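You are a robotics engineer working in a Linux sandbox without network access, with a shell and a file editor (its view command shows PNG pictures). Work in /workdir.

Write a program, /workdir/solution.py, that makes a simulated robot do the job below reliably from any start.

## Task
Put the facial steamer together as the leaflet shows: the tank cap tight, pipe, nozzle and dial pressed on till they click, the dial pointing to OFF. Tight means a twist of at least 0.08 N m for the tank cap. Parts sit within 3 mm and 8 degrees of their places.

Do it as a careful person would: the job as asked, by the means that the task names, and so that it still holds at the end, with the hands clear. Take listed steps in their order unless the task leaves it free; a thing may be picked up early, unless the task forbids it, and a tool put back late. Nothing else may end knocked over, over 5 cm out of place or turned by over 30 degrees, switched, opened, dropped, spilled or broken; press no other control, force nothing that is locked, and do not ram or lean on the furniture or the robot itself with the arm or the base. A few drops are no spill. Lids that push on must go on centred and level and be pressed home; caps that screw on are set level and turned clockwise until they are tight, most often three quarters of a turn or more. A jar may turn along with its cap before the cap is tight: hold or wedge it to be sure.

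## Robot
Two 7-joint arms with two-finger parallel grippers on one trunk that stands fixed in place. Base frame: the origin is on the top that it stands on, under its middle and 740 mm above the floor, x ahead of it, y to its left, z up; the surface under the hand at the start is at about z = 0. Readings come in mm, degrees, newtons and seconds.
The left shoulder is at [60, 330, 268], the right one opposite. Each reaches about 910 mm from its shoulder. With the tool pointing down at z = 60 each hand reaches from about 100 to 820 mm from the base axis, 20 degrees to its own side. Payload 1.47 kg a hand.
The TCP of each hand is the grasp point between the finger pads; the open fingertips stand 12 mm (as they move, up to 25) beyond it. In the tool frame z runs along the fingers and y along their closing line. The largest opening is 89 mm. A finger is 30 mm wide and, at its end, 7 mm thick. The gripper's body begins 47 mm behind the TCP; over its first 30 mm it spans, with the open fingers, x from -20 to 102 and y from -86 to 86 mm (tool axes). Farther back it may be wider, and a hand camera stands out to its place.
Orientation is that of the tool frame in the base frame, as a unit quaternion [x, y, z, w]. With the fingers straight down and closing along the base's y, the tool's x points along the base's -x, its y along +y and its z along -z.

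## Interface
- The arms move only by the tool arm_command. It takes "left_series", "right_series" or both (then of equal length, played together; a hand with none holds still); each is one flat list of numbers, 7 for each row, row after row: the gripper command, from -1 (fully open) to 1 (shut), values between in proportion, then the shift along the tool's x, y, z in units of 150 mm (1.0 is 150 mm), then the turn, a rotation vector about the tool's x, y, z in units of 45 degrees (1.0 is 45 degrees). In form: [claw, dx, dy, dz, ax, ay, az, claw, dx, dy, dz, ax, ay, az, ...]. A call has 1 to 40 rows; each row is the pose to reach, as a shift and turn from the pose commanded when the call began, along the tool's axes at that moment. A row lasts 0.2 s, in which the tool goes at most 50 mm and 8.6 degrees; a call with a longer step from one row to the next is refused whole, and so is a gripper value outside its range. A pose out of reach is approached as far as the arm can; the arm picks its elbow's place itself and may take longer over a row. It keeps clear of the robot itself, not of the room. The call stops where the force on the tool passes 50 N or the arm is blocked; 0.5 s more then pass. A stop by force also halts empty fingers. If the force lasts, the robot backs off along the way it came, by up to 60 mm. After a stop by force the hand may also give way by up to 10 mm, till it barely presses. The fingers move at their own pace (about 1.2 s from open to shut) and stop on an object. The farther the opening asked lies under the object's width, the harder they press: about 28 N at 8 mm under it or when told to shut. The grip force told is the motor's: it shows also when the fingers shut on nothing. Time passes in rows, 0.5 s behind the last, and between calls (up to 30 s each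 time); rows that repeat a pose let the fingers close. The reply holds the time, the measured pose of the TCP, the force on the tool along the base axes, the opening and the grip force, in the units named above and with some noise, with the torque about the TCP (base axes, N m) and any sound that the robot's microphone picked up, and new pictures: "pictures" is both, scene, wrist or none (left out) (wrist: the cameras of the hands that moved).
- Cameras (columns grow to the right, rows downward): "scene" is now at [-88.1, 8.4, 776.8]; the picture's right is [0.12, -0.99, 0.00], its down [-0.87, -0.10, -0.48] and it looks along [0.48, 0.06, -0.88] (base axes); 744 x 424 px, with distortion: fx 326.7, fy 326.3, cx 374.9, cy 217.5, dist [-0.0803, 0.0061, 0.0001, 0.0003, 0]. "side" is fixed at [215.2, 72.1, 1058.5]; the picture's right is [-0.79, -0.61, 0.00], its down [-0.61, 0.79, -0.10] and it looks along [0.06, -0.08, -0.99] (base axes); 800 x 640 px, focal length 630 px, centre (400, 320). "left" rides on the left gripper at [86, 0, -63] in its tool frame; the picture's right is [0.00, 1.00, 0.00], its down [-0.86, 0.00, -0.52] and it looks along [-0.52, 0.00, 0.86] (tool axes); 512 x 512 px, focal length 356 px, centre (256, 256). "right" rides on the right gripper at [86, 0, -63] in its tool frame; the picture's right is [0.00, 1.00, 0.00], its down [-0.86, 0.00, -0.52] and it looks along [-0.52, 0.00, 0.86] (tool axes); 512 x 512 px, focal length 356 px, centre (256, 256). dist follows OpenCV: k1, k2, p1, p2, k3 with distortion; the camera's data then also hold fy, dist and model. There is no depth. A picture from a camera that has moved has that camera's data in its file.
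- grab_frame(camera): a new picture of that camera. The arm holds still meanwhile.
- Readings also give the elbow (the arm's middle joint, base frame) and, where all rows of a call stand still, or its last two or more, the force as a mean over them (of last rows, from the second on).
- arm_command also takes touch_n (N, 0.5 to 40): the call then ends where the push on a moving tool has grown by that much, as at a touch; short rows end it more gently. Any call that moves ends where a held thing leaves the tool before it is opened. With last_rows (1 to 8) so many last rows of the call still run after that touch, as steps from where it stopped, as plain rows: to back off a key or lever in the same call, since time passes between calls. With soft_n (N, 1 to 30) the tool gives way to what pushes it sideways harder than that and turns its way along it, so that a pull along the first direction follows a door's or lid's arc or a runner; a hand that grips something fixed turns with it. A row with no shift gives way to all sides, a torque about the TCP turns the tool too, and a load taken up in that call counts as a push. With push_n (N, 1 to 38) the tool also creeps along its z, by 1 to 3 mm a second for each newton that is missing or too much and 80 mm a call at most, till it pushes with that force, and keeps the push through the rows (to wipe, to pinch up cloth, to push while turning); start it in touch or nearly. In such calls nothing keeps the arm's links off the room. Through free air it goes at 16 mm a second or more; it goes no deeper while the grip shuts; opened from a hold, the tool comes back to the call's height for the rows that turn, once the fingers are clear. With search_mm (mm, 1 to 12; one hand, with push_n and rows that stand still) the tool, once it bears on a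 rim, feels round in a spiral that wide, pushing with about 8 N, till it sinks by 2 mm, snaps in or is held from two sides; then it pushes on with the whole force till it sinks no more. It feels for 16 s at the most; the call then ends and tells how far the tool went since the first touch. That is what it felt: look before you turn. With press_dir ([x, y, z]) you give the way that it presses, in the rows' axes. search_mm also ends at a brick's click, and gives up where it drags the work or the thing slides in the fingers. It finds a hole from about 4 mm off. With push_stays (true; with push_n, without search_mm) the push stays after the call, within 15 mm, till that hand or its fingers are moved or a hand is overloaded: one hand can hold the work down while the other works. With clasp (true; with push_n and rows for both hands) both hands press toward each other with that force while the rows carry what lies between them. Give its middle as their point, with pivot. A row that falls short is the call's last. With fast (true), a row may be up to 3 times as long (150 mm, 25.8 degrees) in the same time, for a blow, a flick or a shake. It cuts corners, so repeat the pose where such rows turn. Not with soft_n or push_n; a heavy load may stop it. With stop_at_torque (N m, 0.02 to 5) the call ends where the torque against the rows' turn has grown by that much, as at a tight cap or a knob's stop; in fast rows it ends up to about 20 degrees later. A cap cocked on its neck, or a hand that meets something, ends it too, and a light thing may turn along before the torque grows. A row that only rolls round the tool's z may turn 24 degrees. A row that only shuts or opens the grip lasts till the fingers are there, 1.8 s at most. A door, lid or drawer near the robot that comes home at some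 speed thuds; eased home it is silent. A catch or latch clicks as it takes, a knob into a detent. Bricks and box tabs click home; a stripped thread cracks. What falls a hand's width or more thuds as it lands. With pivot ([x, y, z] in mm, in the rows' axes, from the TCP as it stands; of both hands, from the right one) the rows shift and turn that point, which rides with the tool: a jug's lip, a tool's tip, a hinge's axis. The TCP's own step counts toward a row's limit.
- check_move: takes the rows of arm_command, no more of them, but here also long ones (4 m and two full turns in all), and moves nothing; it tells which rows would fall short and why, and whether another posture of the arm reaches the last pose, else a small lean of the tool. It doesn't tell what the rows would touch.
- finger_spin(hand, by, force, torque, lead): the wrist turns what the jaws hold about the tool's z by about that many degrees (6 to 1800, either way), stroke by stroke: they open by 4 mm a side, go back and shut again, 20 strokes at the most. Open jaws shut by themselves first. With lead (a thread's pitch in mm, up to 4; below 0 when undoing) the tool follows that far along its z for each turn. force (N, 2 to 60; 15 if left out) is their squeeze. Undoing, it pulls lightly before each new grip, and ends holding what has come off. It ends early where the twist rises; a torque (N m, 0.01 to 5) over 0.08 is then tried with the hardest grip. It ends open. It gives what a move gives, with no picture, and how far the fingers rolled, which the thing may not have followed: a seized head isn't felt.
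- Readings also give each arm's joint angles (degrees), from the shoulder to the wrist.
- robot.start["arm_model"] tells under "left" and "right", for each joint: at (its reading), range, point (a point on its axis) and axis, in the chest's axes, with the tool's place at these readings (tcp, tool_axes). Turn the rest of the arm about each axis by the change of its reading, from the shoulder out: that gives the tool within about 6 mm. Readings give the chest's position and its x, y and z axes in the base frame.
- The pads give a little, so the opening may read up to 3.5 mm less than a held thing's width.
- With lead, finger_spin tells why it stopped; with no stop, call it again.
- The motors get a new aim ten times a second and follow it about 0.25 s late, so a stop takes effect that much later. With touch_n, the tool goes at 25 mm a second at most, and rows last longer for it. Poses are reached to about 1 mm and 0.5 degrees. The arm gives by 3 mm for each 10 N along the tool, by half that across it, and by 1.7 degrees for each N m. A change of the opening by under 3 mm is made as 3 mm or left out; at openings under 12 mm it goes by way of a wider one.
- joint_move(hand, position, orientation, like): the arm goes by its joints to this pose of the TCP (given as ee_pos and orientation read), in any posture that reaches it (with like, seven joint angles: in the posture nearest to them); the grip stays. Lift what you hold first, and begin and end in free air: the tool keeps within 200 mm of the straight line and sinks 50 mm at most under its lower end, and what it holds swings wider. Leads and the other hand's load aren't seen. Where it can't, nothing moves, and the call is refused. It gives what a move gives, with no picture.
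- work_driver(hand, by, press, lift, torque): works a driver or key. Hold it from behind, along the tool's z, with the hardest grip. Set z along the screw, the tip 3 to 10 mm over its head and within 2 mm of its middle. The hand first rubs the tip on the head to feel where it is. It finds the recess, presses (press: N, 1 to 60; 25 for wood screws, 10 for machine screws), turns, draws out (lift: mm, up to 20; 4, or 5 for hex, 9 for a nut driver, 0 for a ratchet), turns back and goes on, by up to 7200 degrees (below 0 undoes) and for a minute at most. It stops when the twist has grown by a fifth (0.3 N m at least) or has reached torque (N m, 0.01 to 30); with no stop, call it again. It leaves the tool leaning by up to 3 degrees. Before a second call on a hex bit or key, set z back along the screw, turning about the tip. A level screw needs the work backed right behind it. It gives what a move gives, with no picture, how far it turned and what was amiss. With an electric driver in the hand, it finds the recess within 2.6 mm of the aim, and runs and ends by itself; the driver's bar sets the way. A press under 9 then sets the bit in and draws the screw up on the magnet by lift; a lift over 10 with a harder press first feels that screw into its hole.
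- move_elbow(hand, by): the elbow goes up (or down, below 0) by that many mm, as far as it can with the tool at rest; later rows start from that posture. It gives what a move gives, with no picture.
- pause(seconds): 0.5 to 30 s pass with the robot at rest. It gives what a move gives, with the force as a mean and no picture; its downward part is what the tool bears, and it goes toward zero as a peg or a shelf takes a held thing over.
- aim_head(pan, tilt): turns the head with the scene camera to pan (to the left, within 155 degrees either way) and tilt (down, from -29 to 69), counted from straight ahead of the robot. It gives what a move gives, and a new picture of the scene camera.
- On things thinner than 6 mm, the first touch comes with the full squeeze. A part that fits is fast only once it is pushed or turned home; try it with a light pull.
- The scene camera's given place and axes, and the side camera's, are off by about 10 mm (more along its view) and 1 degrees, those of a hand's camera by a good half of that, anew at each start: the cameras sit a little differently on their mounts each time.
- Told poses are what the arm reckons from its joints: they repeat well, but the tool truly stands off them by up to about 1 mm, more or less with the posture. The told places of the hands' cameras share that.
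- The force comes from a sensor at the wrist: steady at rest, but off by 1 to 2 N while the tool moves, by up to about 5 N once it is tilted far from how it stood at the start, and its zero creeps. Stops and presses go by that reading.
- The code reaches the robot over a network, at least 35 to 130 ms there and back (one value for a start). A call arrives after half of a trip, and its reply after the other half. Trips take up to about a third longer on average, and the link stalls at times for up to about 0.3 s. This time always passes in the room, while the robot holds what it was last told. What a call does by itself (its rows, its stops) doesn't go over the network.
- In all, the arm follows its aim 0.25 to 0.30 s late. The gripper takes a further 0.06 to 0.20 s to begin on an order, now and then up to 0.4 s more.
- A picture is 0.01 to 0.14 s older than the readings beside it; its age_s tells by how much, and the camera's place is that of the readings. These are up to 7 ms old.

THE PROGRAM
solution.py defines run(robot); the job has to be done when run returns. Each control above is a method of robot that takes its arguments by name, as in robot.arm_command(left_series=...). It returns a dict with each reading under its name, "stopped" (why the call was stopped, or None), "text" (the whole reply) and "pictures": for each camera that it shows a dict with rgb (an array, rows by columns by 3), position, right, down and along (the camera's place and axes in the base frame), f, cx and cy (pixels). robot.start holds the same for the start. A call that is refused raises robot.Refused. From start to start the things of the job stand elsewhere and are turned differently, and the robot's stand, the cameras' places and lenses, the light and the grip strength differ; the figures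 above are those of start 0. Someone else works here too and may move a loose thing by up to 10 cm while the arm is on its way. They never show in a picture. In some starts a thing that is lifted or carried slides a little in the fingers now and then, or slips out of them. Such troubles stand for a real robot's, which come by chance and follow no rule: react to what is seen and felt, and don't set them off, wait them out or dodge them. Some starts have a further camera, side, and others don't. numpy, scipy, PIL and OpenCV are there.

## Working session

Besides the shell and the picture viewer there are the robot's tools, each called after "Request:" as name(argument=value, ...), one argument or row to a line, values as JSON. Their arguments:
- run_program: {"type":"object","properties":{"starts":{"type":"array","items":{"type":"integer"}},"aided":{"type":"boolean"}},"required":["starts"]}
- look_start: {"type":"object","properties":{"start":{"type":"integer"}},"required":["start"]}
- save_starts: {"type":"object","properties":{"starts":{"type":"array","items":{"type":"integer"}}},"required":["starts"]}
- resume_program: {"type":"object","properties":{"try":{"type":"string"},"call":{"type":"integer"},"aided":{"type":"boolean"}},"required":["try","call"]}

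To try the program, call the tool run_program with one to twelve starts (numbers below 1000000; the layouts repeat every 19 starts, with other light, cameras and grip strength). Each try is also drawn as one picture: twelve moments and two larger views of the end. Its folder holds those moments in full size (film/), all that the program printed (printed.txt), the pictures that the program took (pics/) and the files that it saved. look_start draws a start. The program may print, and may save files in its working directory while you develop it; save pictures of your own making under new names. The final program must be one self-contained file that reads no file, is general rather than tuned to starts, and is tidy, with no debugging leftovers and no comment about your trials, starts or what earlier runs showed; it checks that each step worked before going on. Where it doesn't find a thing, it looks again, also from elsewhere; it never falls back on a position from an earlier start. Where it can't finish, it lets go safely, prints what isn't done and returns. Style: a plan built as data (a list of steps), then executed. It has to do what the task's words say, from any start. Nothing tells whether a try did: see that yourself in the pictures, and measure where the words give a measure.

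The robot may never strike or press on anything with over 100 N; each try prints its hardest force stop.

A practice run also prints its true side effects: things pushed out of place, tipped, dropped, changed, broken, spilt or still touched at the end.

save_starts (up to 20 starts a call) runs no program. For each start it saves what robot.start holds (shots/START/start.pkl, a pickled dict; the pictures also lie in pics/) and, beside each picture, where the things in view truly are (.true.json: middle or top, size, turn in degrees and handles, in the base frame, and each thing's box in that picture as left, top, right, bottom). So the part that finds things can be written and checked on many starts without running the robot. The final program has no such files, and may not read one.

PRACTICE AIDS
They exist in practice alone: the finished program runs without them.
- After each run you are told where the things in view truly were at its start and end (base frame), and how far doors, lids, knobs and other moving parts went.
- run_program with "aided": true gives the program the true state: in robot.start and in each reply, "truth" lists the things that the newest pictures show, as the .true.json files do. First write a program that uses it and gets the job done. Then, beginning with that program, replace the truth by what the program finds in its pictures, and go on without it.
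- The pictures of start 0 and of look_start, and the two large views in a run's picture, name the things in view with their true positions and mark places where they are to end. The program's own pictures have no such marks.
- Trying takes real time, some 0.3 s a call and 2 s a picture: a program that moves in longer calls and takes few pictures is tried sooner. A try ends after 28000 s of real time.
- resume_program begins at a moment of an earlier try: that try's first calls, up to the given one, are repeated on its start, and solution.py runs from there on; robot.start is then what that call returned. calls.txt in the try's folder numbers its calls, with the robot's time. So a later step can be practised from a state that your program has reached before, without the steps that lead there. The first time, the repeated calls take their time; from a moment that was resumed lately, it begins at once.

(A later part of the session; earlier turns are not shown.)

```bash
cd /workdir && cat src/g_take.py
```

```text
# ----------------------------------------------------------------------------
# Making room at the body
# ----------------------------------------------------------------------------

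BEFORE_DIAL = (0, -127, 0)      # where the wrist is when the dial goes on
CRAMPED = 180.0                 # the least way from there to an arm's base
SLIDE, SWIVEL = 42.0, 24.0      # so little that the body is still in its place
RIM_WIDTH = 63.0


def roomier(bench):
    """A free pose of the body, with the dial's side farther from the nearest arm; None if none is needed or free."""
    stood = on_table(bench.body) if bench.stood is None else bench.stood
    base = min((hand.base for hand in bench.hands), key=lambda base: span(base, stood[:, 3]))
    if span(base, apply(stood, BEFORE_DIAL)) > CRAMPED:
        return None
    side, relief = np.sign(stood[1, 3] - base[1]), Relief(bench.scene(BODY))
    goals = [shifted(stood @ spun(-side * SWIVEL), SLIDE * heading(side * angle)) for angle in (20, 50, -10)]
    return next((goal for goal in goals if relief.room(apply(raised(goal, 2), BODY.skin)) > 4), None)


def make_room(bench, _):
    """Slides the body by the rim of its well if it stands too near an arm for the dial to be set on."""
    goal = roomier(bench)
    if goal is None:
        return
    hand = next(bench.hands_for(bench.body[:3, 3]))
    approach = Approach(bench, hand_skin(RIM_WIDTH + FINGER_ROOM))
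    grips = [pose(WELL) @ touching(DECK + 4, yaw, 0, RIM_WIDTH, PAD_HALF_WIDTH) for yaw in range(0, 360, 15)]
    tool = approach.cheapest([(approach.cost(goal @ grip), bench.body @ grip) for grip in grips])
    if tool is None:
        return
    grip, hand.opening = inverse(bench.body) @ tool, RIM_WIDTH + FINGER_ROOM
    bench.fly(tool)
    if not see_body(bench, hand.look()):
        raise Trouble("the body has been moved")
    hand.lower(on_table(bench.body) @ grip)
    bench.stood = on_table(bench.body) if bench.stood is None else bench.stood
    hand.set_opening(RIM_WIDTH - SQUEEZE)
    if abs(hand.width - RIM_WIDTH) < 4:
        hand.play(hand.route(hand.aim, goal @ grip), touch_n=15)
    bench.body = on_table(hand.tool @ inverse(grip))
    hand.let_go()
    hand.move(raised(hand.tool, 90))
    see_body(bench, hand.look())
    if not alike(bench.body, goal, 6, 4):
        raise Trouble("the body did not follow the hand")


# ----------------------------------------------------------------------------
# Picking a part up and putting it down
# ----------------------------------------------------------------------------

HEAVY = 1.3         # N; no part weighs as much, but the body does
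PINCH_LEANS = (0, -15, 15, -30, 30, -37, 37, -45, 45, 53, 60)
TRAY_SPOTS = [(x, y, 0) for x in range(-80, 81, 40) for y in (-45, 0, 45)]


def seat_approach(bench, part):
    seat = SEATS[part]
    return Approach(bench, hand_skin(part.width + RELEASE), seat.wrist, (part, *seat.onto))


def seated(bench, part, grip):
    """The tool's poses with which a part in this grip is home, each behind its cost."""
    home = bench.body @ SEATS[part].pose()
    if SEATS[part].aimed:
        return [(abs(spin), home @ spun(spin) @ grip) for spin in (0, -2, 2)]
    return [(0, home @ spun(spin) @ grip) for spin in part.yaws]


def seat_grips(bench, part):
    """The grips with which the hand at work has room to set a part on its seat, each behind its cost."""
    seat, setting, options = SEATS[part], seat_approach(bench, part), []
    home = bench.body @ seat.pose()
    for lean in seat.leans:
        grips = [gripping(part, yaw, lean) for yaw in part.yaws]
        costs = [max(setting.cost(home @ spun(spin) @ grip) for spin in ((-4, 4) if seat.aimed else (0,)))
                 for grip in grips]
        options += zip(costs if seat.aimed else [min(costs)] * len(grips), grips)
    return [(cost, grip) for cost, grip in options if cost < math.inf and fits(part, grip)]


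def come_over(bench, part, grip, girth):
    """Brings the open hand close over a loose part; tells whether all round it stands where it was thought to."""
    hand = bench.hand
    hand.opening = girth + FINGER_ROOM
    bench.fly(bench.loose[part] @ grip)
    if track_round(bench, hand.look(), part):
        goal = bench.loose[part] @ grip
        hand.lower(raised(goal, part.top(bench.loose[part]) + 18 - lowest_fingertip(goal, girth)))
        if track_round(bench, hand.look(), part):
            return True
    view = part in bench.loose and bench.overlook(bench.loose[part][:3, 3], 200)
    if view:
        track_round(bench, view, part)
    return False


def pick(bench, part, grip, girth, rest):
    """Takes a loose part and lifts it a little, unless things round it have moved; tells whether it did."""
    if not come_over(bench, part, grip, girth):
        return False
    hand, where = bench.hand, bench.loose.pop(part)
    unladen = hand.force[2]
    hand.lower(where @ grip)
    hand.set_opening(girth - SQUEEZE)
    if abs(hand.width - girth) > 3:
        hand.let_go()
        raise Trouble(f"the fingers did not close on the {part.name}")
    held = inverse(hand.tool) @ where
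    held[1, 3] -= apply(held, part.middle)[1]   # the jaws have centred it
    hand.load, hand.clicked, level = Load(part, held, hand.width, rest), False, hand.aim
    in_seat = span(where[:, 3], apply(bench.body, SEATS[part].spot)) < 5
    if hand.feel(-15, force=10, shift=5) or (in_seat and unladen - hand.weigh() > HEAVY):
        hand.move(level)
        hand.let_go()
        if in_seat:
            bench.mounted[part] = inverse(bench.body) @ where
        raise Trouble(f"the {part.name} sticks fast")
    return True


def landing(bench, part, grip, girth, rest):
    """The tool's pose with which a part in this grip rests on a free spot; None if there is none in reach.

    A standing part is best left so that it can be taken as its seat needs; a lying one, across the arm.
    """
    here = bench.loose.get(part, bench.hand.tool)[:3, 3] * LEVEL
    obstacles = skin_of(bench.scene(part), 12.0)
    obstacles = obstacles[obstacles[:, 2] > TRAY_FLOOR + 3]
    lifted = apply(inverse(rest @ grip) @ raised(rest, 3), part.skin)
    putting = Approach(bench, np.vstack([hand_skin(girth + RELEASE), lifted]), 90 if lies(rest) else 0, [part])
    taking = Approach(bench, hand_skin(girth + FINGER_ROOM), without=[part])
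    places = []
    for spot in bench.grounded(np.vstack([here, *(apply(tray, TRAY_SPOTS) for tray in bench.trays)])):
        clearance = (np.linalg.norm((obstacles - spot) * LEVEL, axis=1) - 0.3 * obstacles[:, 2]).min()
        places += [(400 / (max(clearance, 0) + 10) + span(spot, here) / 80 + putting.cost(where @ grip), where)
                   for where in (upright(*spot, yaw) @ rest for yaw in range(0, 360, 30))]
    needed = ranked(seat_grips(bench, part), 12) if stands(rest) and SEATS[part].aimed else []
    needed = [other for other in needed if bench.can_reach(bench.body @ SEATS[part].pose() @ other)]
    for later in (needed, [grip]):
        options = [(cost + taking.cost(where @ other), (where, other))
                   for cost, where in places if cost < math.inf for other in later]
        for where, other in ranked(options, 30):
            if putting.in_reach(where @ grip) and taking.in_reach(where @ other):
                return where @ grip
    return None


def put_down(bench):
    """Sets the load down on a free spot, by touch, and looks how it rests there."""
    hand, load = bench.hand, bench.hand.load
    goal = landing(bench, load.part, inverse(load.pose), load.width, load.rest)
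    if goal is None:
        raise Trouble(f"there is no room to put the {load.part.name} down")
    bench.fly(goal)
    hand.lower(raised(goal, 20))
    hand.feel(24, force=2.5)
    hand.let_go()
    hand.move(hand.tool @ pose((0, 0, -20)))
    bench.loose[load.part] = goal @ load.pose
    if not study(bench, load.part, [goal @ load.pose]):
        del bench.loose[load.part]


def pinches(part, where, goal):
    """Grips across a part as it rests, each with its cost and the rest in which it puts the part down at goal tilt."""
    tilt, up = tilt_of(where), where[2, :3]
    for sign, lean, height, clearance in product((1, -1), PINCH_LEANS, np.linspace(*part.flank, 5), (2, 12)):
        before, after = part.resting(sign * tilt), part.resting(sign * goal)
        grip = pose(UP * height) @ tipped(180 + lean - sign * tilt) @ pose((0, 0, 8 - fingertip(part.width)))
        grip = off_floor(off_floor(grip, part.width, before, clearance), part.width, after, 2)
        if (min(PINCH_LEANS) <= lean + sign * (goal - tilt) <= max(PINCH_LEANS)
                and apply(after @ grip, hand_skin(part.width + FINGER_ROOM))[:, 2].min() > 1):
            for yaw in [bearing(-sign * up)] if lies(where) else range(0, 360, 30):
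                length = purchase(part, spun(yaw) @ grip)
                if length >= 4 and fits(part, spun(yaw) @ grip):
                    yield 30 / length + abs(height / part.height - 0.5), spun(yaw) @ grip, after @ spun(-yaw)


def end_pinches(part, where):
    """Grips from above on the ends of a lying part, in the same form."""
    rest = part.resting(tilt_of(where), 180 - bearing(where[2, :3]))
    for yaw in (90, 270):
        yield 0, inverse(rest) @ upright(0, 0, fingertip(part.height) + 2, yaw) @ POINTING_DOWN, rest


def rearrange(bench, part):
    """Puts a loose part down anew: a quarter turn nearer to upright if that can be done, or else at a handier place."""
    where = bench.loose[part]
    ways = [(part.width, pinches(part, where, tilt_of(where)))]
    if not stands(where):
        ways.insert(0, (part.width, pinches(part, where, 0 if lies(where) else part.falls[0][0])))
    if lies(where) and part.height < 40:
        ways.append((part.height, end_pinches(part, where)))
    for girth, grips in ways:
        grips = list(grips)
        for _ in bench.hands_for(where[:3, 3]):
            taking = Approach(bench, hand_skin(girth + FINGER_ROOM), without=[part])
            options = [(own + taking.cost(where @ grip), (grip, rest)) for own, grip, rest in grips]
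            for grip, rest in ranked(options, 40):
                if taking.in_reach(where @ grip) and landing(bench, part, grip, girth, rest) is not None:
                    if pick(bench, part, grip, girth, rest):
                        put_down(bench)
                    return
    del bench.loose[part]
    raise Trouble(f"no hand can take the {part.name}")


def choose_grip(bench, part):
    """A grip with which a hand can both take a standing part and set it on its seat; None if there is none."""
    where, home = bench.loose[part], bench.body @ SEATS[part].pose()
    for _ in bench.hands_for(where[:3, 3], home[:3, 3], home[:3, 3]):
        taking = Approach(bench, hand_skin(part.width + FINGER_ROOM), without=[part])
        setting = seat_approach(bench, part)
        options = [(cost + taking.cost(where @ grip), grip) for cost, grip in seat_grips(bench, part)]
        for grip in ranked(options, 80):
            if setting.cheapest(seated(bench, part, grip)) is not None and taking.in_reach(where @ grip):
                return grip
    return None


def take(bench, part):
    """Takes a part in a grip with which it can be set on; finds it, stands it up or moves it first if need be."""
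    for _ in range(8):
        if bench.hand.load:
            return
        if part not in bench.loose:
            hunt(bench, part)
        grip = choose_grip(bench, part) if stands(bench.loose[part]) else None
        if grip is None:
            rearrange(bench, part)
        elif pick(bench, part, grip, part.width, ORIGIN):
            return
    raise Trouble(f"the {part.name} cannot be taken as it is needed")
```

```bash
cd /workdir && cat src/e_bench.py src/f_find.py
```

```text
# ----------------------------------------------------------------------------
# The bench: what is known of the things on it, and how the hands get about
# ----------------------------------------------------------------------------

LOOKOUT = 295.0         # the greatest height of the TCP
HEAD_POLE = ((10, 0, 0), (10, 0, 800), 60)
WORKSPACE = ((-500, -750, -1000), (380, 620, 1000))     # the hands stay in it; from where the body first stood
HAND_HULL = skin_of(HAND_BODY + fingers(40), 35.0)


class Bench:
    def __init__(self, robot):
        self.robot = robot
        self.hands = [Hand(robot, side) for side in ("left", "right")]
        self.hand = self.hands[0]   # the one at work; the other is parked
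        self.body = None
        self.stood = None           # the body's pose before a hand moved it
        self.leaflet = None
        self.workspace = None
        self.trays = []
        self.loose = {}             # part: its pose in the base frame
        self.mounted = {}           # part: its pose in the body's frame
        self.home = set()           # the mounted parts that were felt to be home

    # What stands where

    def assembly(self, parts):
        """The model of these mounted parts, in the body's frame."""
        return [item for part in parts for item in placed(part.model, self.mounted[part])]

    def scene(self, *without):
        steamer = BODY.model + self.assembly(part for part in self.mounted if part not in without)
        scene = placed(LEAFLET.model, self.leaflet) + ([] if BODY in without else placed(steamer, self.body))
        scene += [item for tray in self.trays for item in placed(TRAY_SOLIDS, tray)]
        return scene + [item for part, where in self.loose.items() if part not in without
                        for item in placed(part.model, where)]

    def top(self, parts):
        return max((self.mounted[part][2, 3] + part.height for part in parts), default=0.0)

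    def grounded(self, spots):
        """The spots, each at the height of what is under it."""
        for tray in self.trays:
            spots[(np.abs(apply(inverse(tray), spots)[:, :2]) < (118, 88)).all(axis=1), 2] = TRAY_FLOOR
        spots[(np.abs(apply(inverse(self.body), spots)[:, :2]) < (85, 62)).all(axis=1), 2] = DECK
        return spots

    def missing(self):
        held = self.hand.load and self.hand.load.part
        return [part for part in PARTS if part not in (*self.loose, *self.mounted, held)]

    # Getting about

    def leeway(self, tool):
        """How far the hand at work would be from the rest of the robot, the leaflet and the workspace's bounds."""
        points = apply(tool, HAND_HULL)
        other = self.hands[self.hand is self.hands[0]]
        limbs = [HEAD_POLE, (self.hand.base, self.hand.base + UP * SHOULDER_HEIGHT, 55)]
        limbs += [(start, end, radius + 30) for start, end, radius in other.limbs()]
        (board, where), = placed(LEAFLET.model, self.leaflet)
        return min(board.outside(apply(inverse(where), points)).min() - 35, -self.workspace.outside(points).max(),
                   *(distance(points, start, end) - radius for start, end, radius in limbs))

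    def above(self, tool):
        """The pose over this one at which the hand and its load clear all parts."""
        clear = max(TRAY_FLOOR + PIPE.height, self.top(self.mounted) + 8) + 20 + self.hand.hang()
        return raised(tool, max(min(clear, LOOKOUT) - tool[2, 3], 0))

    def can_reach(self, goal):
        """Whether the hand at work gets to a pose by way of the heights."""
        hand = self.hand
        stops = self.above(hand.tool), self.above(goal), goal
        least = min(self.leeway(hand.tool) - 5, 0)
        return all(self.leeway(tool) > least for tool in hand.path(stops)) and hand.reaches(hand.path(stops, 4))

    def fly(self, goal):
        """Up, across, and no farther down than is clear of all parts."""
        self.hand.rise(self.above(self.hand.tool)[2, 3])
        self.hand.move(self.above(goal))

    def park(self, hand):
        """Takes a hand high up and well to its side of the body, ahead of its own base."""
        aside = 0 if self.body is None else 400 + (self.body[1, 3] - hand.base[1]) * hand.outward
        angle = math.degrees(math.asin(np.clip(aside / 320, 0.05, 0.85)))
        spot = hand.from_polar(angle * hand.outward, 320, LOOKOUT)
        if not alike(spot, hand.tool, 30, 10):
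            hand.move(raised(hand.tool, LOOKOUT - hand.tool[2, 3]), within=12)
            hand.opening = 40.0
            hand.move(spot)

    def hands_for(self, *points):
        """Sets each hand to work in turn that sees truly and is near enough to all points, the nearest first."""
        able = [self.hand] if self.hand.load else [hand for hand in self.hands if hand.calibrated]
        ways = {hand: np.array([span(point, hand.base) for point in points]) for hand in able}
        for hand in sorted(able, key=lambda hand: (ways[hand] ** 4).sum()):
            if ways[hand].max() < 620:
                yield self.use(hand)

    def use(self, hand):
        if hand is not self.hand:
            self.park(self.hand)
            self.hand = hand
            hand.rest(0.5)
        return hand

    def overlook(self, point, height, wrist=0.0):
        """A view of a point, from as near this height and wrist angle as can be; None if no hand gets there."""
        for hand in self.hands_for(point):
            lengthened = hand_skin(FULL_OPENING) + (0, 0, hand.hang() - 10)
            approach, scene, options = Approach(self, lengthened, wrist), self.scene(), []
            for z, angle in product(np.arange(height, LOOKOUT + 1, 30), range(-160, 161, 20)):
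                tool = hand.overlooking(point, z, angle)
                eye = apply(tool, CAMERA)
                hidden = cast(scene, eye, np.array([point - eye]))[0][0] < 0.85
                options.append(((z - height) / 25 + 8 * hidden + ((angle - wrist) / 50) ** 2, tool))
            goal = approach.cheapest(options)
            if goal is not None:
                hand.opening = hand.opening if hand.load else 70.0
                self.fly(goal)
                if hand.tool[2, 3] > goal[2, 3] + 5:
                    hand.lower(goal)
                return hand.look()
        return None


class Approach:
    """Rates poses of the hand at work among the things round it."""

    def __init__(self, bench, skin, wrist=0.0, without=()):
        self.bench, self.hand, self.skin, self.wrist = bench, bench.hand, skin, wrist
        self.relief = Relief(bench.scene(*without))
        self.reached = {}

    def cost(self, tool):
        wrist, stretch = self.hand.wrist_angle(tool), self.hand.stretch(tool)
        if abs(wrist) > WRIST_LIMIT or not 100 < stretch < 640:
            return math.inf
        room = self.relief.room(apply(tool, self.skin))
        leeway = room and self.bench.leeway(tool)
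        if leeway <= 0:
            return math.inf
        blind = self.relief.room(apply(tool, segment(CAMERA, np.array([40.0, 0, -15]), 4)[0])) < 10
        return (60 / room + 4 * blind + 0.2 * (180 - tilt_of(tool)) + ((wrist - self.wrist) / 80) ** 2
                + (max(50 - leeway, 0) / 25) ** 2 + (max(135 - stretch, 0) / 15) ** 2)

    def in_reach(self, tool):
        key = tuple(np.round(tool, 2).ravel())
        if key not in self.reached:
            self.reached[key] = self.bench.can_reach(tool)
        return self.reached[key]

    def cheapest(self, options, tries=30):
        """Of poses, each with a cost of its own, the one in reach that costs least in all; None if there is none."""
        rated = [(own + self.cost(tool), tool) for own, tool in options]
        return next((tool for tool in ranked(rated, tries) if self.in_reach(tool)), None)


def ranked(options, count):
    """The cheapest of options that come each behind its cost."""
    return [option for cost, option in sorted(options, key=lambda item: item[0])[:count] if cost < math.inf]


# ----------------------------------------------------------------------------
# Finding the body, and setting the cameras true by it
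# ----------------------------------------------------------------------------

ASTRAY = 130.0                          # how far from its last place a thing is looked for first
CLEAR, SURE, LIKELY = 0.75, 0.6, 0.48   # the support that needs no second look, that finds, and that confirms a thing
HEAD_AIMS = ((0, 63), (0, 63), (-30, 63), (30, 63), (0, 45))
WORK_AREA = (280, -60)
CALIBRATION_VIEWS = (  # the TCP's height, the wrist's angle, and how far to the side of the body the camera looks
    (175, -80, 35), (175, 80, -35), (130, 0, 45), (130, 0, -45))


def best(sightings, support, shown=0.55):
    """The sighting with the most evidence, of those with enough support that show enough of the thing."""
    return max((s for s in sightings if s.support >= support and s.shown >= shown),
               key=lambda s: s.evidence, default=None)


def on_table(where):
    return upright(*where[:2, 3], 0, bearing(where[:, 0]))


def scan_body(bench, view, reach, sweep, lifts=(0,), slack=(8, 8, 1, 0, 0, 5)):
    """The body within reach and sweep of its last pose; where the camera is not yet true it may seem lifted."""
    thing = Thing("assembly", BODY.model + bench.assembly(bench.mounted), 60, BODY.height)
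    rests = [rest for lift in lifts for rest in turns(upright(0, 0, lift, bearing(bench.body[:, 0])), sweep, 3, 72)]
    guesses = scan(view, thing, rests, patch(bench.body[:3, 3], reach, BODY.grain), BODY.grain)
    return best([refine([view], thing.model, guess, [], slack, 6) for guess in guesses], SURE, 0.4)


def see_body(bench, view):
    """Brings the body's pose up to date; tells whether the hand can go on as planned."""
    last = on_table(bench.body)
    found = refine([view], BODY.model + bench.assembly(bench.mounted), last, [], (2, 2, 0.2, 0, 0, 2), 6)
    if found.shown < 0.15:
        return True
    found = best([found], LIKELY, 0) or scan_body(bench, view, 20, 20)
    if found is None:
        refind_body(bench)
        return False
    bench.body = found.pose
    return alike(last, found.pose, 4, 4)


def refind_body(bench):
    for height, wrist in ((230, 0), (LOOKOUT, 0), (LOOKOUT, 80), (LOOKOUT, -80)):
        view = bench.overlook(bench.body[:3, 3] + UP * DECK, height, wrist)
        found = view and scan_body(bench, view, ASTRAY + 20, 120)
        if found:
            bench.body = found.pose
            return
    raise Trouble("the body is not to be seen")


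def shot_of_body(bench, height, wrist, aside, reach, sweep):
    """One of the shots that solve_mount takes; None if the hand does not get there or does not see the body."""
    hand = bench.hand
    goals = [hand.overlooking(bench.body[:3, 3] + UP * DECK, height + rise, wrist) @ pose((0, aside, 0))
             for rise in (0, 40) if height + rise <= LOOKOUT]
    goal = next((goal for goal in goals if bench.leeway(goal) > 0 and hand.reaches(hand.path([goal], 4))), None)
    if goal is None:
        return None
    hand.opening = FULL_OPENING
    hand.move(goal)
    view = hand.look()
    found = scan_body(bench, view, reach, sweep, (-12, 0, 12), (10, 10, 10, 1, 1, 5))
    if found is None:
        return None
    bench.body = on_table(found.pose)
    hand.white = hand.white * colour_cast(view, found.pose)
    return view, hand.wrist, found.pose


def colour_cast(view, body):
    """The colour that the body's white deck has in a view."""
    colour = np.linalg.solve(CHANNELS, view.colour(apply(body, patch((0, 0), 60, 5) + UP * DECK)))
    return colour / colour.mean()


def calibrate(bench, hand):
    """Finds how a hand's camera sits on its wrist, from views of the body all round."""
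    bench.use(hand)
    for wrist in (0, 0, 60, -60):
        hand.rise(LOOKOUT)
        shots = [shot_of_body(bench, LOOKOUT, wrist, 0, ASTRAY + 20, 90)]
        if shots[0]:
            shots += [shot_of_body(bench, *view, 30, 16) for view in CALIBRATION_VIEWS]
        shots = [shot for shot in shots if shot]
        if len(shots) >= 4:
            mount, body, support = solve_mount(shots, hand.mount)
            if support > SURE:
                hand.mount, hand.calibrated, bench.body = mount, True, body
                return


def head_view(bench, pan, tilt):
    picture = bench.robot.aim_head(pan=pan, tilt=tilt)["pictures"]["scene"]
    return View(picture, told_camera(picture))


def find_leaflet(bench):
    """The pose of the leaflet behind the body; if it is not to be seen, as near a one as leaves room to work."""
    behind = bench.body[:3, 3] + (280, 0, 0)
    for tilt in (55, 45):
        view = head_view(bench, bearing(behind), tilt)
        guesses = scan(view, LEAFLET, turns(spun(-90), 70, LEAFLET.grain, 250), patch(behind, 220, 8), LEAFLET.grain)
        found = best([refine([view], LEAFLET.model, guess, [], (20, 20, 0, 0, 0, 10), 6) for guess in guesses], LIKELY)
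        if found:
            return found.pose
    return upright(*behind - (60, 0, 0), -90)


def body_guesses(bench):
    """Poses at which the head camera makes out the body, the likeliest of each picture first."""
    spots = patch(WORK_AREA, 420, 5)
    spots = spots[np.abs(spots[:, 0] - WORK_AREA[0]) < 200]
    for pan, tilt in HEAD_AIMS:
        view = head_view(bench, pan, tilt)
        sightings = [refine([view], BODY.model, guess, [], (20, 20, 10, 0, 0, 10))
                     for guess in scan(view, BODY, turns(ORIGIN, 360, 9, 110), spots, 5)]
        yield from ranked([(-s.support, on_table(s.pose)) for s in sightings if s.support > LIKELY], 2)
        park_both(bench)


def park_both(bench, _=None):
    for hand in bench.hands:
        bench.park(hand)


def find_body(bench, _):
    """Finds the body, and sets the camera of each hand that is near enough to work on it."""
    for guess in body_guesses(bench):
        bench.body, bench.workspace = guess, Box(*guess[:3, 3] + WORKSPACE)
        park_both(bench)
        bench.leaflet = find_leaflet(bench)
        near = [hand for hand in bench.hands if span(guess[:, 3], hand.base) < 510]
        for hand in near:
            calibrate(bench, hand)
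        if any(hand.calibrated for hand in near):
            return
    raise Trouble("the body is not to be seen")


# ----------------------------------------------------------------------------
# Finding the loose things
# ----------------------------------------------------------------------------

CROSS = np.array([(0, 0, 0), (3, 0, 0), (-3, 0, 0), (0, 3, 0), (0, -3, 0)])


def scan_tray(bench, view, centre):
    guesses = scan(view, TRAY, turns(ORIGIN, TRAY.period, TRAY.grain, 110), patch(centre, 200, TRAY.grain), TRAY.grain)
    found = best([refine([view], TRAY.model, guess, placed(BODY.model, bench.body), (20, 20, 0, 0, 0, 10), 6)
                  for guess in guesses if gap(guess, bench.body) > 120], LIKELY)
    if found:
        bench.trays = [tray for tray in bench.trays if gap(tray, found.pose) > 150] + [found.pose]
    return found


def fit_part(bench, views, part, guess):
    """The part's pose near a guess; it has no support where the colour is wrong or another part stands."""
    slack = (5, 5, 3, 6, 6, 15) if lies(guess) else (5, 5, 2 * (len(views) > 1), 0, 0, 20 if part.period else 0)
    found = refine(views, part.model, guess, bench.scene(), slack)
    middle = apply(found.pose, part.middle)
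    taken = any(span(middle, apply(where, other.middle)) < 0.7 * (part.radius + other.radius)
                for other, where in bench.loose.items() if other is not part)
    if taken or not any(view.tinted(middle + CROSS, part.tints) for view in views):
        found.support = 0.0
    return found


def scan_part(bench, view, part, centre, reach, falls=()):
    """Sightings of a part within reach of a point, upright or fallen in one of these ways."""
    guesses = []
    for tilt, roll in ((0, 0), *falls):
        rest = part.resting(tilt, roll)
        step = part.grain * (1.4 if lies(rest) else 1)
        spots = bench.grounded(patch(centre, reach, step))
        middles = spots + apply(rest, part.middle)
        open_to_view = cast(placed(LEAFLET.model, bench.leaflet), view.eye, middles - view.eye)[0] > 1
        spots = spots[open_to_view & view.tinted(middles[:, None] + CROSS, part.tints)]
        rests = turns(rest, 360, step, part.height / 2) if lies(rest) else turns(rest, part.period, step, 24)
        guesses += scan(view, part, rests, spots, step)
    return [fit_part(bench, [view], part, guess) for guess in guesses]


def study(bench, part, guesses):
    """Tries guesses at one place, and their reverses, against views from three sides; tells whether one holds."""
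    middle, height = apply(guesses[0], part.middle), max(part.top(guesses[0]) + 60, 150)
    views = [view for wrist in (-80, 0, 80) if (view := bench.overlook(middle, height, wrist))]
    guesses = guesses + [guess @ pose(2 * part.middle, (180, 0, 0)) for guess in guesses]
    found = views and best([fit_part(bench, views, part, guess) for guess in guesses], LIKELY)
    if found:
        note(bench, views[-1], part, fit_part(bench, views, part, found.pose).pose)
    return bool(found)


def note(bench, view, part, where):
    """Records a loose part's pose. The dial keeps the yaw that it had until its mark is read anew."""
    if part is DIAL and stands(where):
        where = upright(*where[:3, 3], bearing(bench.loose.get(DIAL, where)[:, 0]))
        marked = read_mark(view, where)
        where = where if marked is None else marked
    bench.loose[part] = where


def track(bench, view, part):
    """Brings a loose part's pose up to date; tells whether it is found, or is out of the view's sight."""
    last = bench.loose[part]
    there = fit_part(bench, [view], part, last)
    if there.shown < 0.5 or (not stands(last) and there.support > LIKELY):
        return True
    found = (best([there], SURE, 0) or best(scan_part(bench, view, part, last[:3, 3], ASTRAY), SURE)
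             or best([there], LIKELY, 0))
    if found:
        note(bench, view, part, found.pose)
    return found is not None


def track_round(bench, view, part):
    """Tracks a part and its neighbours; tells whether all stand where they stood. Forgets the part if it is gone."""
    known = {other: where for other, where in bench.loose.items() if gap(where, bench.loose[part]) < 200}
    if part not in [other for other in PARTS if other in known and track(bench, view, other)]:
        del bench.loose[part]
        return False
    stayed = all(alike(where, bench.loose[other], 5, 12 if other is part else 360) for other, where in known.items())
    if not stayed:
        scan_tray(bench, view, bench.loose[part][:3, 3])
    return stayed


def find_parts(bench, _):
    """Looks for a tray on either side of the body and for the parts in them, and then for any part still missing."""
    places = [bench.body[:3, 3] * LEVEL + (0, side * 290, 0) for side in (bench.hand.outward, -bench.hand.outward)]
    for wrist, place in product((0, 80, -80), places):
        view = bench.overlook(place, LOOKOUT, wrist) if bench.missing() else None
        tray = view and scan_tray(bench, view, place)
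        view = tray and bench.overlook(tray.pose[:3, 3], 220, wrist)
        for part in bench.missing() if view else ():
            neutral = part.tints <= {"white", "dark"}
            found = best(scan_part(bench, view, part, tray.pose[:3, 3], 140), CLEAR if neutral else SURE)
            if found:
                note(bench, view, part, found.pose)
    for part in bench.missing():
        hunt(bench, part)


def hunt(bench, part):
    """Looks all over the table for a part that may have fallen, first under the hand."""
    seat, here, tried = SEATS[part], bench.hand.tool[:3, 3] * LEVEL, []
    grid = [bench.body[:3, 3] * LEVEL + (x, y, 0) for x in (-80, 120) for y in range(-460, 461, 230)]
    for wrist, point in product((0, 90, -90), [here] + sorted(grid, key=lambda point: span(point, here))):
        view = bench.overlook(point, LOOKOUT, wrist)
        if view is None:
            continue
        sightings = scan_part(bench, view, part, point, 220, part.falls)
        sightings += [fit_part(bench, [view], part, bench.body @ seat.pose(foot))
                      for foot in np.arange(seat.foot, seat.mouth + 1, 4.0)]
        guesses = ranked([(-s.support, s.pose) for s in sightings if s.support > LIKELY and s.shown > 0.4], 6)
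        middles = [apply(guess, part.middle) for guess in guesses]
        for middle in middles:
            if all(span(middle, other) > 20 for other in tried):
                tried.append(middle)
                if study(bench, part, list(compress(guesses, [span(middle, other) < 30 for other in middles]))):
                    return
    raise Trouble(f"the {part.name} is not to be seen")
```

```bash
cd /workdir && sed -n 85,112p src/b_things.py; cat dev/build.py; cat dev/p.sh; cat dev/ed.py; ls dev; ls | head -100
```

```text
               turned([(15.3, 0), (20, 0), (20, 50.3), (18.5, 56.5), (14.1, 62), (7.5, 65.5), (0, 66.5)], "pink",
                      smooth=True)
               + turned([(10.9, 0), (14.6, 34.8), (0, 34.8)], "pink", pose((0, 0, 47.5), (68, 0, 0))),
               20, 66, period=360, grain=2, width=40, flank=(2, 50), grip=25, yaws=(90, 270),
               falls=((90, 10), (90, 170)))
DIAL = Thing("dial",
             turned([(0, 11), (3.3, 11), (3.3, 0), (12, 0), (12, 16), (11, 17), (0, 17)], "pink"),
             12, 17, width=24, flank=(1, 16), grip=3, yaws=tuple(np.arange(0, 360, 7.5)))
PARTS = [TANK, NOZZLE, PIPE, BASKET, DIAL, WICK, FILTER, CAP]  # the most telling looks first


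LEANS = (0, -8, 8, -15, 15, -22, 22, -30, 30, -38, 38, -46, 46, -54, 54)
STROKE = 125.0  # the wrist's angle at either end of a stroke on the cap


@dataclass(frozen=True)
class Seat:
    """Where a part belongs on the body."""
    spot: tuple
    foot: float             # the height of its underside when it is home
    mouth: float            # the height at which it begins to enter
    onto: tuple = ()        # the parts that it goes on, in or over
    push: float = 8.0       # the push with which it is set on
    clicks: bool = False
    aimed: bool = False     # whether it has to point the way that the body does
    leans: tuple = LEANS    # those that the hand may have when it sets the part on
    wrist: float = 0.0      # the angle that the wrist had best have then

"""build.py final | [until=N] [resume=RUN:step.action[:call]] [hook=file]"""
import sys,glob,pickle,ast
src=''.join(open(f).read() for f in sorted(glob.glob('/workdir/src/*.py')))
o=dict(a.split('=') for a in sys.argv[1:] if '=' in a)
if 'final' not in sys.argv:
    res=None
    if 'resume' in o:
        run,ij,*c=o['resume'].split(':'); i,j=map(int,ij.split('.'))
        st=pickle.load(open(glob.glob(f'/workdir/runs/{run}*/states.pkl')[0],'rb'))
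        k=[k for k in st if k[:2]==(i,j) and (not c or k[2]==int(c[0]))][0]; res=(k[2],i,j,st[k]); print('resume at call',k[2])
    src+='\n_RESUME=%r\n_UNTIL=%d\n_PAD=%d\n_HOOK=None\n'%(res,int(o.get('until',99)),int(o.get('pad',0)))+open('/workdir/dev/wrap.py').read()
    if 'hook' in o: src+=open(o['hook']).read()
ast.parse(src); open('/workdir/solution.py','w').write(src)
print(len(src.splitlines()),'lines')
#!/bin/bash
# p.sh RUN [grep pattern]
f=$(ls -d /workdir/runs/$1* | head -1)/printed.txt
grep -v "scan_part\|^ *$" $f | cut -c1-${W:-190}
def sub(f,a,b):
    f='/workdir/src/'+next(n for n in __import__('os').listdir('/workdir/src') if n.startswith(f)) if len(f)==1 else f
    s=open(f).read(); assert s.count(a)==1,(f,s.count(a),a); open(f,'w').write(s.replace(a,b))
a.png
b.png
build.py
c.png
cal0.pkl
cal1.pkl
col.pkl
crop.py
e1.py
e10.py
e11.py
e12.py
e13.py
e2.py
e3.py
e4.py
e5.py
e6.py
e7.py
e8.py
e9.py
ed.py
elb.py
f.py
geo1.py
geo2.py
geo3.py
geo4.py
geo5.py
geo6.py
geo7.py
h_drop.py
h_reach.py
h_room.py
lib.py
m0.png
m1.png
m2.png
mkset.py
mont.py
moves.py
old_f_work.py
old_g_plan.py
p.sh
s1.txt
s2.txt
set.pkl
shape.py
st.py
t1.py
t10.py
t11.py
t12.py
t13.py
t2.py
t3.py
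t4.py
t5.py
t6.py
t7.py
t8.py
t9.py
tab.py
v.py
vz.py
wrap.py
dev
pics
runs
shots
solution.py
src
src_v1
src_v2
start0
```

```bash
cd /workdir; cat dev/h_drop.py dev/h_reach.py
```

```text
def _HOOK(p):
    b=Bench(p); find_body(b,None)
    try: find_parts(b,None)
    except Trouble: pass
    rng=np.random.default_rng(int(abs(p.start['left_ee_pos'][0])*10))
    for part in (FILTER,TANK,CAP,DIAL,PIPE,BASKET,WICK,NOZZLE):
        try:
            b.loose={q:_tpose(_TRUTH[q]) for q in PARTS if q in _TRUTH and _TRUTH[q]['tilt']<3}
            if part not in b.loose: print('DROP skip',part.name,_TRUTH.get(part)); continue
            take(b,part); h=b.hand
            home,_=seat_approach(b,part).cheapest(seated(b,part,inverse(h.held)))
            if home is None: home=seated(b,part,inverse(h.held))[0]
            top=shifted(h.tool,UP*(min(295,160+h.hang())-h.tool[2,3])); goal=shifted(home,UP*(top[2,3]-home[2,3]))
            u=rng.uniform(-.6,.8)
            if u>0: h.move(top); rows=h.route(h.aim,goal); k=int(u*len(rows))
            else: rows=h.route(h.aim,top); k=int(-u/.6*len(rows))
            rows=rows+rows[-1:]*3
            ser=np.array(h.series(rows)[h.side+'_series']).reshape(-1,7); h.opening=part.width+FINGER_ROOM
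            ser[max(k-1,0):,0]=1-2*h.opening/FULL_OPENING
            h.part=None; rep=p.arm_command(**{h.side+'_series':ser.ravel().tolist()}); h.read(rep); h.aim=h.tool
            at=(rows[k]@h.held)[:3,3]; p.pause(seconds=4)
            b.overlook(at*(1,1,0),LOOKOUT); p.grab_frame(camera='scene')
            t=_TRUTH[part]; print('DROP',part.name,'from',at,'->',t['centre'],'yaw',t['yaw'],'tilt',t['tilt'],t['foot_top_z'],'dist %.0f'%np.linalg.norm(at[:2]-t['centre'][:2]))
            c=np.array(t['centre'])
            for z,w in ((LOOKOUT,60),(200,0),(200,-70)):
                b.overlook(c,z,w)
        except Trouble as e:
            b.hand.part=None; b.hand.set_opening(60); b.hand.rise(280)
    for q in PARTS: t=_TRUTH[q]; print('FINAL',q.name,t['centre'],t['yaw'],t['tilt'],t['foot_top_z'])

def _quick(p):
    b=Bench(p); b.body=_tpose(_TRUTH[BODY]); b.workspace=Box(*b.body[:3,3]+WORKSPACE)
    t=_TRUTH[LEAFLET]; b.leaflet=upright(*t['centre'][:2],0,t['yaw']); park_both(b)
    b.trays=[upright(*t['centre'][:2],0,t['yaw']) for t in p.start['truth'] if 'tray' in t['name']]
    for h in b.hands: h.calibrated=span(b.body[:,3],h.base)<510
    return b
def _d(h,g,where):
    q=h.polar(where@g); return 'r%.0f w%.0f l%.0f s%.0f'%(q[1],q[3],q[5],h.stretch(where@g))
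def _HOOK(p):
    b=_quick(p); out=[]; h=b.hand=b.hands[1]
    b.mounted={q:SEATS[q].pose() for q in PARTS if q is not DIAL}
    for name,(x,y,a) in {11:(204,-244,-78),10:(214,-241,-90),9:(207,-193,-73),1:(180,-160,-90),12:(193,-178,-83),13:(193,-203,-88),18:(205,-201,-81)}.items():
      for d,turn in ((None,0),(0,-24),(30,-24),(60,-24),(90,-24)):
        b.body=shifted(upright(x,y,0,a+turn),heading(d or 0)*42*(d is not None)); home=b.body@SEATS[DIAL].pose()
        sg=sorted(seat_grips(b,DIAL),key=lambda x:x[0])
        ok=[b.can_reach(home@g) for c,g in sg[:10]]
        first=next(((c,g) for (c,g),o in zip(sg,ok) if o),None)
        P=apply(b.body,(0,-127,0))
        out.append('%s %s P%.0f n%d %s %s'%(name,d,span(P,h.base),len(sg),''.join('+' if o else '-' for o in ok),first and '%.0f '%first[0]+_d(h,first[1],home)))
    for o in out: print('OUT',o)
```

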